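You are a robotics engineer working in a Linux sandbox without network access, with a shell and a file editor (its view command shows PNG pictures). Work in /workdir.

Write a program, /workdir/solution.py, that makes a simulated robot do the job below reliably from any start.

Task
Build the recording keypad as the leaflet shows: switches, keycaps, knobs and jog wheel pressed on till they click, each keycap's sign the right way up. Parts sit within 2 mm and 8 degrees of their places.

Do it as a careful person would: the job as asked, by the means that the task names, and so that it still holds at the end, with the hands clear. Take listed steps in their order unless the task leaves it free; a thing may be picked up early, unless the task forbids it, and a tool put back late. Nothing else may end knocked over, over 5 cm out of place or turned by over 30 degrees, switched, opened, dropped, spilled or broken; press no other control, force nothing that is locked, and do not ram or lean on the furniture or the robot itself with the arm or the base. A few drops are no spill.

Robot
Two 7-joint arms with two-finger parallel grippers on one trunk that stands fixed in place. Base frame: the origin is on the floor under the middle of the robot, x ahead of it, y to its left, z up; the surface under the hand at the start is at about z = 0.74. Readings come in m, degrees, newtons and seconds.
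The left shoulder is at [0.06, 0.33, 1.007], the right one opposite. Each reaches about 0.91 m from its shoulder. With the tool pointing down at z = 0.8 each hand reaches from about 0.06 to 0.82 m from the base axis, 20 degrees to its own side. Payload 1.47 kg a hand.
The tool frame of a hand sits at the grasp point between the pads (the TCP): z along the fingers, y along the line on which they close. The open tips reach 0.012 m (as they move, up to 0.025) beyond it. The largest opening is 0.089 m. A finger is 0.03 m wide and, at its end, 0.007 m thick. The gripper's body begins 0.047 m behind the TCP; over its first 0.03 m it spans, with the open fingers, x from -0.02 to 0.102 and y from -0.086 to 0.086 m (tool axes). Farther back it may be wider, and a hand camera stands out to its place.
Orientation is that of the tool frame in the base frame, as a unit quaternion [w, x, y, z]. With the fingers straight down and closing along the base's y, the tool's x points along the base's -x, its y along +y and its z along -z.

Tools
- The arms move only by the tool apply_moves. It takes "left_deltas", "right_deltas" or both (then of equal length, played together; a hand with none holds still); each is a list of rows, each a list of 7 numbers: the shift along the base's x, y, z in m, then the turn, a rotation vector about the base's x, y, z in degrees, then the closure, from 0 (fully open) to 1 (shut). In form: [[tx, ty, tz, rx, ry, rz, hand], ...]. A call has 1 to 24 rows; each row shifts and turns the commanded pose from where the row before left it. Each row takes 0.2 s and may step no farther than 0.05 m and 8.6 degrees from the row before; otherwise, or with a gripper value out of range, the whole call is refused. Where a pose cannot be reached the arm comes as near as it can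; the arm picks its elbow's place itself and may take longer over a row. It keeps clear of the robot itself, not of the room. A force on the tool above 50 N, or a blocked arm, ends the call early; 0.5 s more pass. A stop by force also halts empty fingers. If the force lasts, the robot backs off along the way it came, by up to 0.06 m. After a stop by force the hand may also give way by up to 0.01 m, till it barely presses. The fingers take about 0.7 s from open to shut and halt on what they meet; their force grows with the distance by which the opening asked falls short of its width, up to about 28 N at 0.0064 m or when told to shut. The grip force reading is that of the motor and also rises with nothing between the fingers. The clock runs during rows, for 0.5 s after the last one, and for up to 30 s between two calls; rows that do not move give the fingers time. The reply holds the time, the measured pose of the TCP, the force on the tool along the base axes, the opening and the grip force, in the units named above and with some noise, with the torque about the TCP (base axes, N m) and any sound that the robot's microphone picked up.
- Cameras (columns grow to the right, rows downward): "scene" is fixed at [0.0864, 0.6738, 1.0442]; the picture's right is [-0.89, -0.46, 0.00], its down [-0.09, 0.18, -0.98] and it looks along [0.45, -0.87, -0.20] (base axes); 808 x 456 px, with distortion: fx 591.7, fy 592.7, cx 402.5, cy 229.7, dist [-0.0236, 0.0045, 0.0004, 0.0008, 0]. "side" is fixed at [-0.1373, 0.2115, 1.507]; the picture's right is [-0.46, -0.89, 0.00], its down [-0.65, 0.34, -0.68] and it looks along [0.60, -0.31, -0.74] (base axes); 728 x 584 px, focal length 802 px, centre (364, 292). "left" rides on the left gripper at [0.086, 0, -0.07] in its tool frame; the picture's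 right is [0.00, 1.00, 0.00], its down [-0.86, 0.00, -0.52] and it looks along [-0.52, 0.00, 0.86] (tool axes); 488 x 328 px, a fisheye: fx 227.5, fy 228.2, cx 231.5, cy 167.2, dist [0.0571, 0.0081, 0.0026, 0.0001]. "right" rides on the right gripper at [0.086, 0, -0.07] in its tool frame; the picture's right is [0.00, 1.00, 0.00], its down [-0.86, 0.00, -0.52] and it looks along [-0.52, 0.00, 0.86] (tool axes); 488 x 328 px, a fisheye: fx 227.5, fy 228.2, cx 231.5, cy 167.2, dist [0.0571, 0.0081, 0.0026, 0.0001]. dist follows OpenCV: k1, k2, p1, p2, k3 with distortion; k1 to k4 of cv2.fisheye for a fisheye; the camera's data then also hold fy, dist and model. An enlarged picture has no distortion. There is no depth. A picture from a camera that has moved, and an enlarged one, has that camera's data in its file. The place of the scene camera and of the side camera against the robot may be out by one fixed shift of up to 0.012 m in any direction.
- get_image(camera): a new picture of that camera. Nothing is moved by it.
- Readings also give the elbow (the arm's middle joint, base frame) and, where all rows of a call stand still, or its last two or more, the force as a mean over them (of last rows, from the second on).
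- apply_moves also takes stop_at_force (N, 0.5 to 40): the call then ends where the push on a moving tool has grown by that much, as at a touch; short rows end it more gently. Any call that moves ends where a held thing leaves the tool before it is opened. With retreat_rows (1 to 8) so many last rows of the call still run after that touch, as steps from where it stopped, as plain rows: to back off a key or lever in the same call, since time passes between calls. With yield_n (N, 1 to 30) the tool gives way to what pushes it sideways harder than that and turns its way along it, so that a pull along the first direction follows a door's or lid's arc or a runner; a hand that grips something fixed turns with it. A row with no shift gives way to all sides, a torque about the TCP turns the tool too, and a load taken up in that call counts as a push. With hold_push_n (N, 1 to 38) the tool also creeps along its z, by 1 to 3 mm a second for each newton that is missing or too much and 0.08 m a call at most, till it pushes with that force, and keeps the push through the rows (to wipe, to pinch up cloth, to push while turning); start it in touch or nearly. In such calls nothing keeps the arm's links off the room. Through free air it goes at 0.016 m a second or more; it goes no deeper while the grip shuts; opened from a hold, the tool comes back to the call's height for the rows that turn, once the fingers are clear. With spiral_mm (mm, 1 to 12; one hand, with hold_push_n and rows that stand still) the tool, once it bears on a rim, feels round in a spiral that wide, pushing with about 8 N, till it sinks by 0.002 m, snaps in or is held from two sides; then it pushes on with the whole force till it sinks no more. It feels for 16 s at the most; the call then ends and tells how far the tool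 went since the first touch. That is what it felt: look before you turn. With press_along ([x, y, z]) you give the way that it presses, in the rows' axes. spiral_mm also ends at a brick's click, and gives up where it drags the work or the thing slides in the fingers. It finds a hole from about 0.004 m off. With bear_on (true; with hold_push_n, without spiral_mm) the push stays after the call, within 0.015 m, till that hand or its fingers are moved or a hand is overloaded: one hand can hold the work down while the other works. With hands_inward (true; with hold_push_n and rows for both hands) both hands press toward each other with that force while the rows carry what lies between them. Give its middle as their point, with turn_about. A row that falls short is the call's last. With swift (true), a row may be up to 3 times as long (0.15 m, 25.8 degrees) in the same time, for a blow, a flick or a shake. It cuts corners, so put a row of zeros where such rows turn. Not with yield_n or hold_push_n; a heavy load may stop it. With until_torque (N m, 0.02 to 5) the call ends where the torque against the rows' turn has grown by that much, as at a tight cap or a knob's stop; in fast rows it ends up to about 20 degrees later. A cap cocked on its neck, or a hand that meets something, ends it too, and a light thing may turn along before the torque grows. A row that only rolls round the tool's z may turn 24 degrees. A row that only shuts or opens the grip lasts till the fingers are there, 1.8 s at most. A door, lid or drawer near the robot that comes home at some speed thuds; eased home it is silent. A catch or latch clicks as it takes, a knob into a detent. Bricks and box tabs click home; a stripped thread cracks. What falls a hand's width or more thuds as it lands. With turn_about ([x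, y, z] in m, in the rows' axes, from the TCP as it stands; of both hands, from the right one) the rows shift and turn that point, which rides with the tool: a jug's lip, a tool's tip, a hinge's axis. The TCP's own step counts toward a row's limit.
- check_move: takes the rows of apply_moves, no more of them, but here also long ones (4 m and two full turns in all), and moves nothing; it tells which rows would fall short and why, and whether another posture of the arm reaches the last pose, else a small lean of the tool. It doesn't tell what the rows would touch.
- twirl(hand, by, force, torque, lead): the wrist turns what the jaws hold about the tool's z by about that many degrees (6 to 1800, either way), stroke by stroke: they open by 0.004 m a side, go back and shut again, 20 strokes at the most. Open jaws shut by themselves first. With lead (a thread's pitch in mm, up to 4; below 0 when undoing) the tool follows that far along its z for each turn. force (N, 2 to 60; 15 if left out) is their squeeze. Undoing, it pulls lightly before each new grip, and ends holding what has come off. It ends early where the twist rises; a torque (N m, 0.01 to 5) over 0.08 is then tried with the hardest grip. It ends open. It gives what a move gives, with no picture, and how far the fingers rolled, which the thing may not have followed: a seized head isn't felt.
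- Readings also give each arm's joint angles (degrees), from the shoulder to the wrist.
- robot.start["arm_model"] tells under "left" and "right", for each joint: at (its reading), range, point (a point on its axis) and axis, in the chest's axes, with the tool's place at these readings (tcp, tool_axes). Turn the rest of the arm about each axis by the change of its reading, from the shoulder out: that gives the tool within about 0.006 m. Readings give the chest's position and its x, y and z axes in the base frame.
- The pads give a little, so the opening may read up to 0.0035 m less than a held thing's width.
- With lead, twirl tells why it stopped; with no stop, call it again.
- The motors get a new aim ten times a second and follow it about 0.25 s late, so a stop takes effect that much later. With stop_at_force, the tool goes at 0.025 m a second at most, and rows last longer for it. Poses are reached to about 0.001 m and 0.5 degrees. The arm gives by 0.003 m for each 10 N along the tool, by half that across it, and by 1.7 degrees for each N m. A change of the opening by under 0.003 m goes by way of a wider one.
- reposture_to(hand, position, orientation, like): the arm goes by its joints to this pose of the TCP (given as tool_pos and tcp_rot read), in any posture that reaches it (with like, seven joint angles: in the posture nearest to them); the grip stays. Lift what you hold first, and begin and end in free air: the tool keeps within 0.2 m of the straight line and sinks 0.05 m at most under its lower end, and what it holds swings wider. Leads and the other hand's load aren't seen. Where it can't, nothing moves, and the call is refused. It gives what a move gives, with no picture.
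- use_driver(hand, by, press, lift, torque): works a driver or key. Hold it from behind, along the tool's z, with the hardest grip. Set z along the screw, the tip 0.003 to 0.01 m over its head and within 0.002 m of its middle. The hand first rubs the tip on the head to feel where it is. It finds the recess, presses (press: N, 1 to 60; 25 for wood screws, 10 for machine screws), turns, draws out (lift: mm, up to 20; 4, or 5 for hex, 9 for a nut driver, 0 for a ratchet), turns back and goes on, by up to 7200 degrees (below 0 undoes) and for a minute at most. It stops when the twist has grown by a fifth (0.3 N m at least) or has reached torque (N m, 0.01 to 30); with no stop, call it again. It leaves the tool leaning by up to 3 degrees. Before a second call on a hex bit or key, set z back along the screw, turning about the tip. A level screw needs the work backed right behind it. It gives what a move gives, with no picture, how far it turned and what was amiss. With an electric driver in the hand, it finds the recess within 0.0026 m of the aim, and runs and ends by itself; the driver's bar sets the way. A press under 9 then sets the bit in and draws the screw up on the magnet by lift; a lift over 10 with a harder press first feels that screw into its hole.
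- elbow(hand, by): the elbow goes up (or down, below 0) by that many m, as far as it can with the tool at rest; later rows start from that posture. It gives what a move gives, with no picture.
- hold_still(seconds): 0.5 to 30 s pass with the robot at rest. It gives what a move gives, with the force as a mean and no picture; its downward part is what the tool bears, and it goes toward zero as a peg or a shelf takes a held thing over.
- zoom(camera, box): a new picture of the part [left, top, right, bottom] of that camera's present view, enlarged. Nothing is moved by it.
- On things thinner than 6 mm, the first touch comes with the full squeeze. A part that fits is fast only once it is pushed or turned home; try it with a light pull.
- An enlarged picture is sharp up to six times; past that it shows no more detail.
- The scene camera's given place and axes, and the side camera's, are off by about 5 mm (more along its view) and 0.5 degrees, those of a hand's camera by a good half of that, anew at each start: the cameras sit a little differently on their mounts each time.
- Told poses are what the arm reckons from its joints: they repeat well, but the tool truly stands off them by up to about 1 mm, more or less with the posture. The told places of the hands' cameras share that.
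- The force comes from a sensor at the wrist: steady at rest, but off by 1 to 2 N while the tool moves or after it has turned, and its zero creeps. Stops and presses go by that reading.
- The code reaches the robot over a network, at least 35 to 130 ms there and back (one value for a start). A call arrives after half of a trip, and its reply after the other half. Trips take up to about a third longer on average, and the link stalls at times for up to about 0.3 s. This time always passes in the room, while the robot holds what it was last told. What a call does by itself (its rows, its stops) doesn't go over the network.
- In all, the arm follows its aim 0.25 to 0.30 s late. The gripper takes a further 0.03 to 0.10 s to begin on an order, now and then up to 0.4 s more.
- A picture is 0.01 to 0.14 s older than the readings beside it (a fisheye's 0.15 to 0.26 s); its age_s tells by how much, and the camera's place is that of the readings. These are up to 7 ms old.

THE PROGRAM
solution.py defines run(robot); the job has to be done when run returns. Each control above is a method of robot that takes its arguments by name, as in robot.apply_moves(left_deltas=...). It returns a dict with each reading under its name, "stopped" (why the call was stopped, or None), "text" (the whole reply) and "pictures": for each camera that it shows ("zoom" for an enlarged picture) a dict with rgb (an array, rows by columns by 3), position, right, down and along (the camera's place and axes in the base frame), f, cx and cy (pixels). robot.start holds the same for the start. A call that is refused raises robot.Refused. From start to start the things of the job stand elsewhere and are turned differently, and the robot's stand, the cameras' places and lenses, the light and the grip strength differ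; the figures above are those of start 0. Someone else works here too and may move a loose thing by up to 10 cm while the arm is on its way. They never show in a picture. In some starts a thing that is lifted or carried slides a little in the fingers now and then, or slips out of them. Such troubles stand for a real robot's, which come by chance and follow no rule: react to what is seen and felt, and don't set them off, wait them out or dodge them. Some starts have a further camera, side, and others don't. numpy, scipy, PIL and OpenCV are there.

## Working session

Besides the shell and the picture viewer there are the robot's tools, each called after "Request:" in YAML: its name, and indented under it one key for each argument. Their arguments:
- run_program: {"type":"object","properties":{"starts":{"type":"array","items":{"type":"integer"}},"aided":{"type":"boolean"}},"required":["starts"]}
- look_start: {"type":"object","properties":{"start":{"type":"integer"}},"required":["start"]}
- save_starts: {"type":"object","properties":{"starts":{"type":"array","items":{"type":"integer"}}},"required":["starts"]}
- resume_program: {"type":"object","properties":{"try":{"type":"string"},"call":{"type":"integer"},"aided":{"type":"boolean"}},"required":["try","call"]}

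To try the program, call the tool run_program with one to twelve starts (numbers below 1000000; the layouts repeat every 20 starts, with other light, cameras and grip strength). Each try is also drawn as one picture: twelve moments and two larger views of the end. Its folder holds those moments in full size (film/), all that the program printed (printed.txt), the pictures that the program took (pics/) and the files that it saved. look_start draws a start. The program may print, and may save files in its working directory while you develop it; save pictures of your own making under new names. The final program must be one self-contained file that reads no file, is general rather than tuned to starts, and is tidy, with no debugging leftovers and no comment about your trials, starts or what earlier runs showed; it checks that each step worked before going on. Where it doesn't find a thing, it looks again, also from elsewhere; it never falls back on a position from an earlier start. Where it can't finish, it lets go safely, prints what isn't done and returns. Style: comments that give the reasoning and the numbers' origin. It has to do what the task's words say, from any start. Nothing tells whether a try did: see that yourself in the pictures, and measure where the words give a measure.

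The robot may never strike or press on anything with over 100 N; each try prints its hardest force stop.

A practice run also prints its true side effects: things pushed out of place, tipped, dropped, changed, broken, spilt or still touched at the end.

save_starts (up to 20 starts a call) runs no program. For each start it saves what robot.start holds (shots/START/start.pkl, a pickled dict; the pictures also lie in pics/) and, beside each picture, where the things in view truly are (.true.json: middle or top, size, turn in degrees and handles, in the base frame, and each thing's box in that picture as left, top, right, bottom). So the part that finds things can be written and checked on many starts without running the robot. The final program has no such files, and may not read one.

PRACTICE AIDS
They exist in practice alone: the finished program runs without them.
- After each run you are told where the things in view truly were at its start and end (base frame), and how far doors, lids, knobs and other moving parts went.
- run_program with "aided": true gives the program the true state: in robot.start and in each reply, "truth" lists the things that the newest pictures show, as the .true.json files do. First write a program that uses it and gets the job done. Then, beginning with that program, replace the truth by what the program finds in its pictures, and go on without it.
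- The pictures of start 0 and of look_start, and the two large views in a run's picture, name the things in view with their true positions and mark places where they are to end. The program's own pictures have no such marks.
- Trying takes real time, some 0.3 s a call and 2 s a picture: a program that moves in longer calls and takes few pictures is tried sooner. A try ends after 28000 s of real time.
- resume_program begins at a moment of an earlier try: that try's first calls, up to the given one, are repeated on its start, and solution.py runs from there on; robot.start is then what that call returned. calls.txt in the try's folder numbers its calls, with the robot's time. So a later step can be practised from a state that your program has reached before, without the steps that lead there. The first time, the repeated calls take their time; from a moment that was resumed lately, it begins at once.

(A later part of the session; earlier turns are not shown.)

View /workdir/view/v.png

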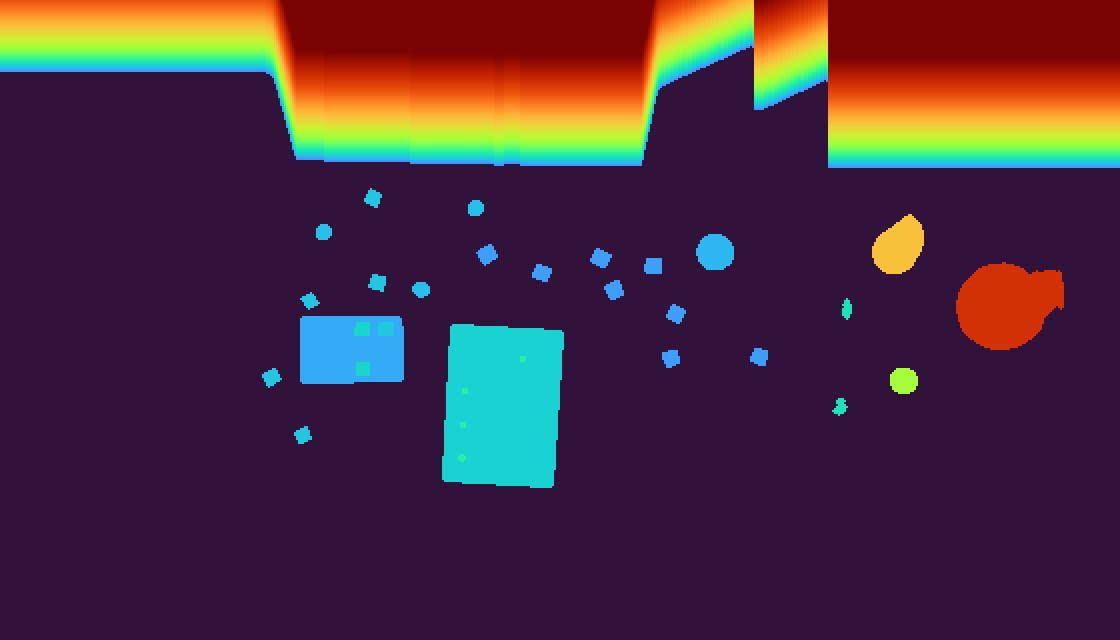

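```bash
cd /workdir; grep -n "def \|^class " dev/p5_job.py | head -60
```

```text
3:def note(*a): pass  # DEV
14:def spins(period, step):
18:def lean_of(tool):
22:def lowest(frame, points):
26:class Plan:
29:    def __init__(self, cost, arm, pick, held, goal, seating):
33:class Planner:
36:    def __init__(self, table, arms, part, slot):
45:    def free_spots(self, part):
56:    def strain(self, arm, tool, heights):
73:    def cheapest(self, frame, holds, goals, seating=False, then=None):
92:    def closing_frames(self, frame):
98:    def top_holds(self, frame):
112:    def leaning_hold(self, frame, goal, yaw, lean):
125:    def righting(self, frame):
144:    def direct(self, frame):
150:    def best(self, frame):
168:class Job:
169:    def __init__(self, robot):
176:    def travel(self, arm, target, load=np.zeros((0, 3))):
197:    def park(self, arm):
206:    def survey_views(self):
224:    def survey(self):
238:    def calibrate(self, arm):
253:        def misses(guess):
270:    def inspect(self, arm, part, yaw):
285:    def check_hold(self, arm, kind, held):
306:    def sight_case(self, arm, slot, load=Shape()):
321:    def pick_up(self, plan, part):
340:    def let_go(self, arm):
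346:    def set_down(self, arm, kind, held, goal):
363:    def seat(self, arm, slot, held, goal):
397:    def is_home(self, view, case, slot, cover):
407:    def advance(self, part, slot):
425:    def recover(self):
437:    def fill(self, slot):
455:    def build(self):
464:def run(robot):
```

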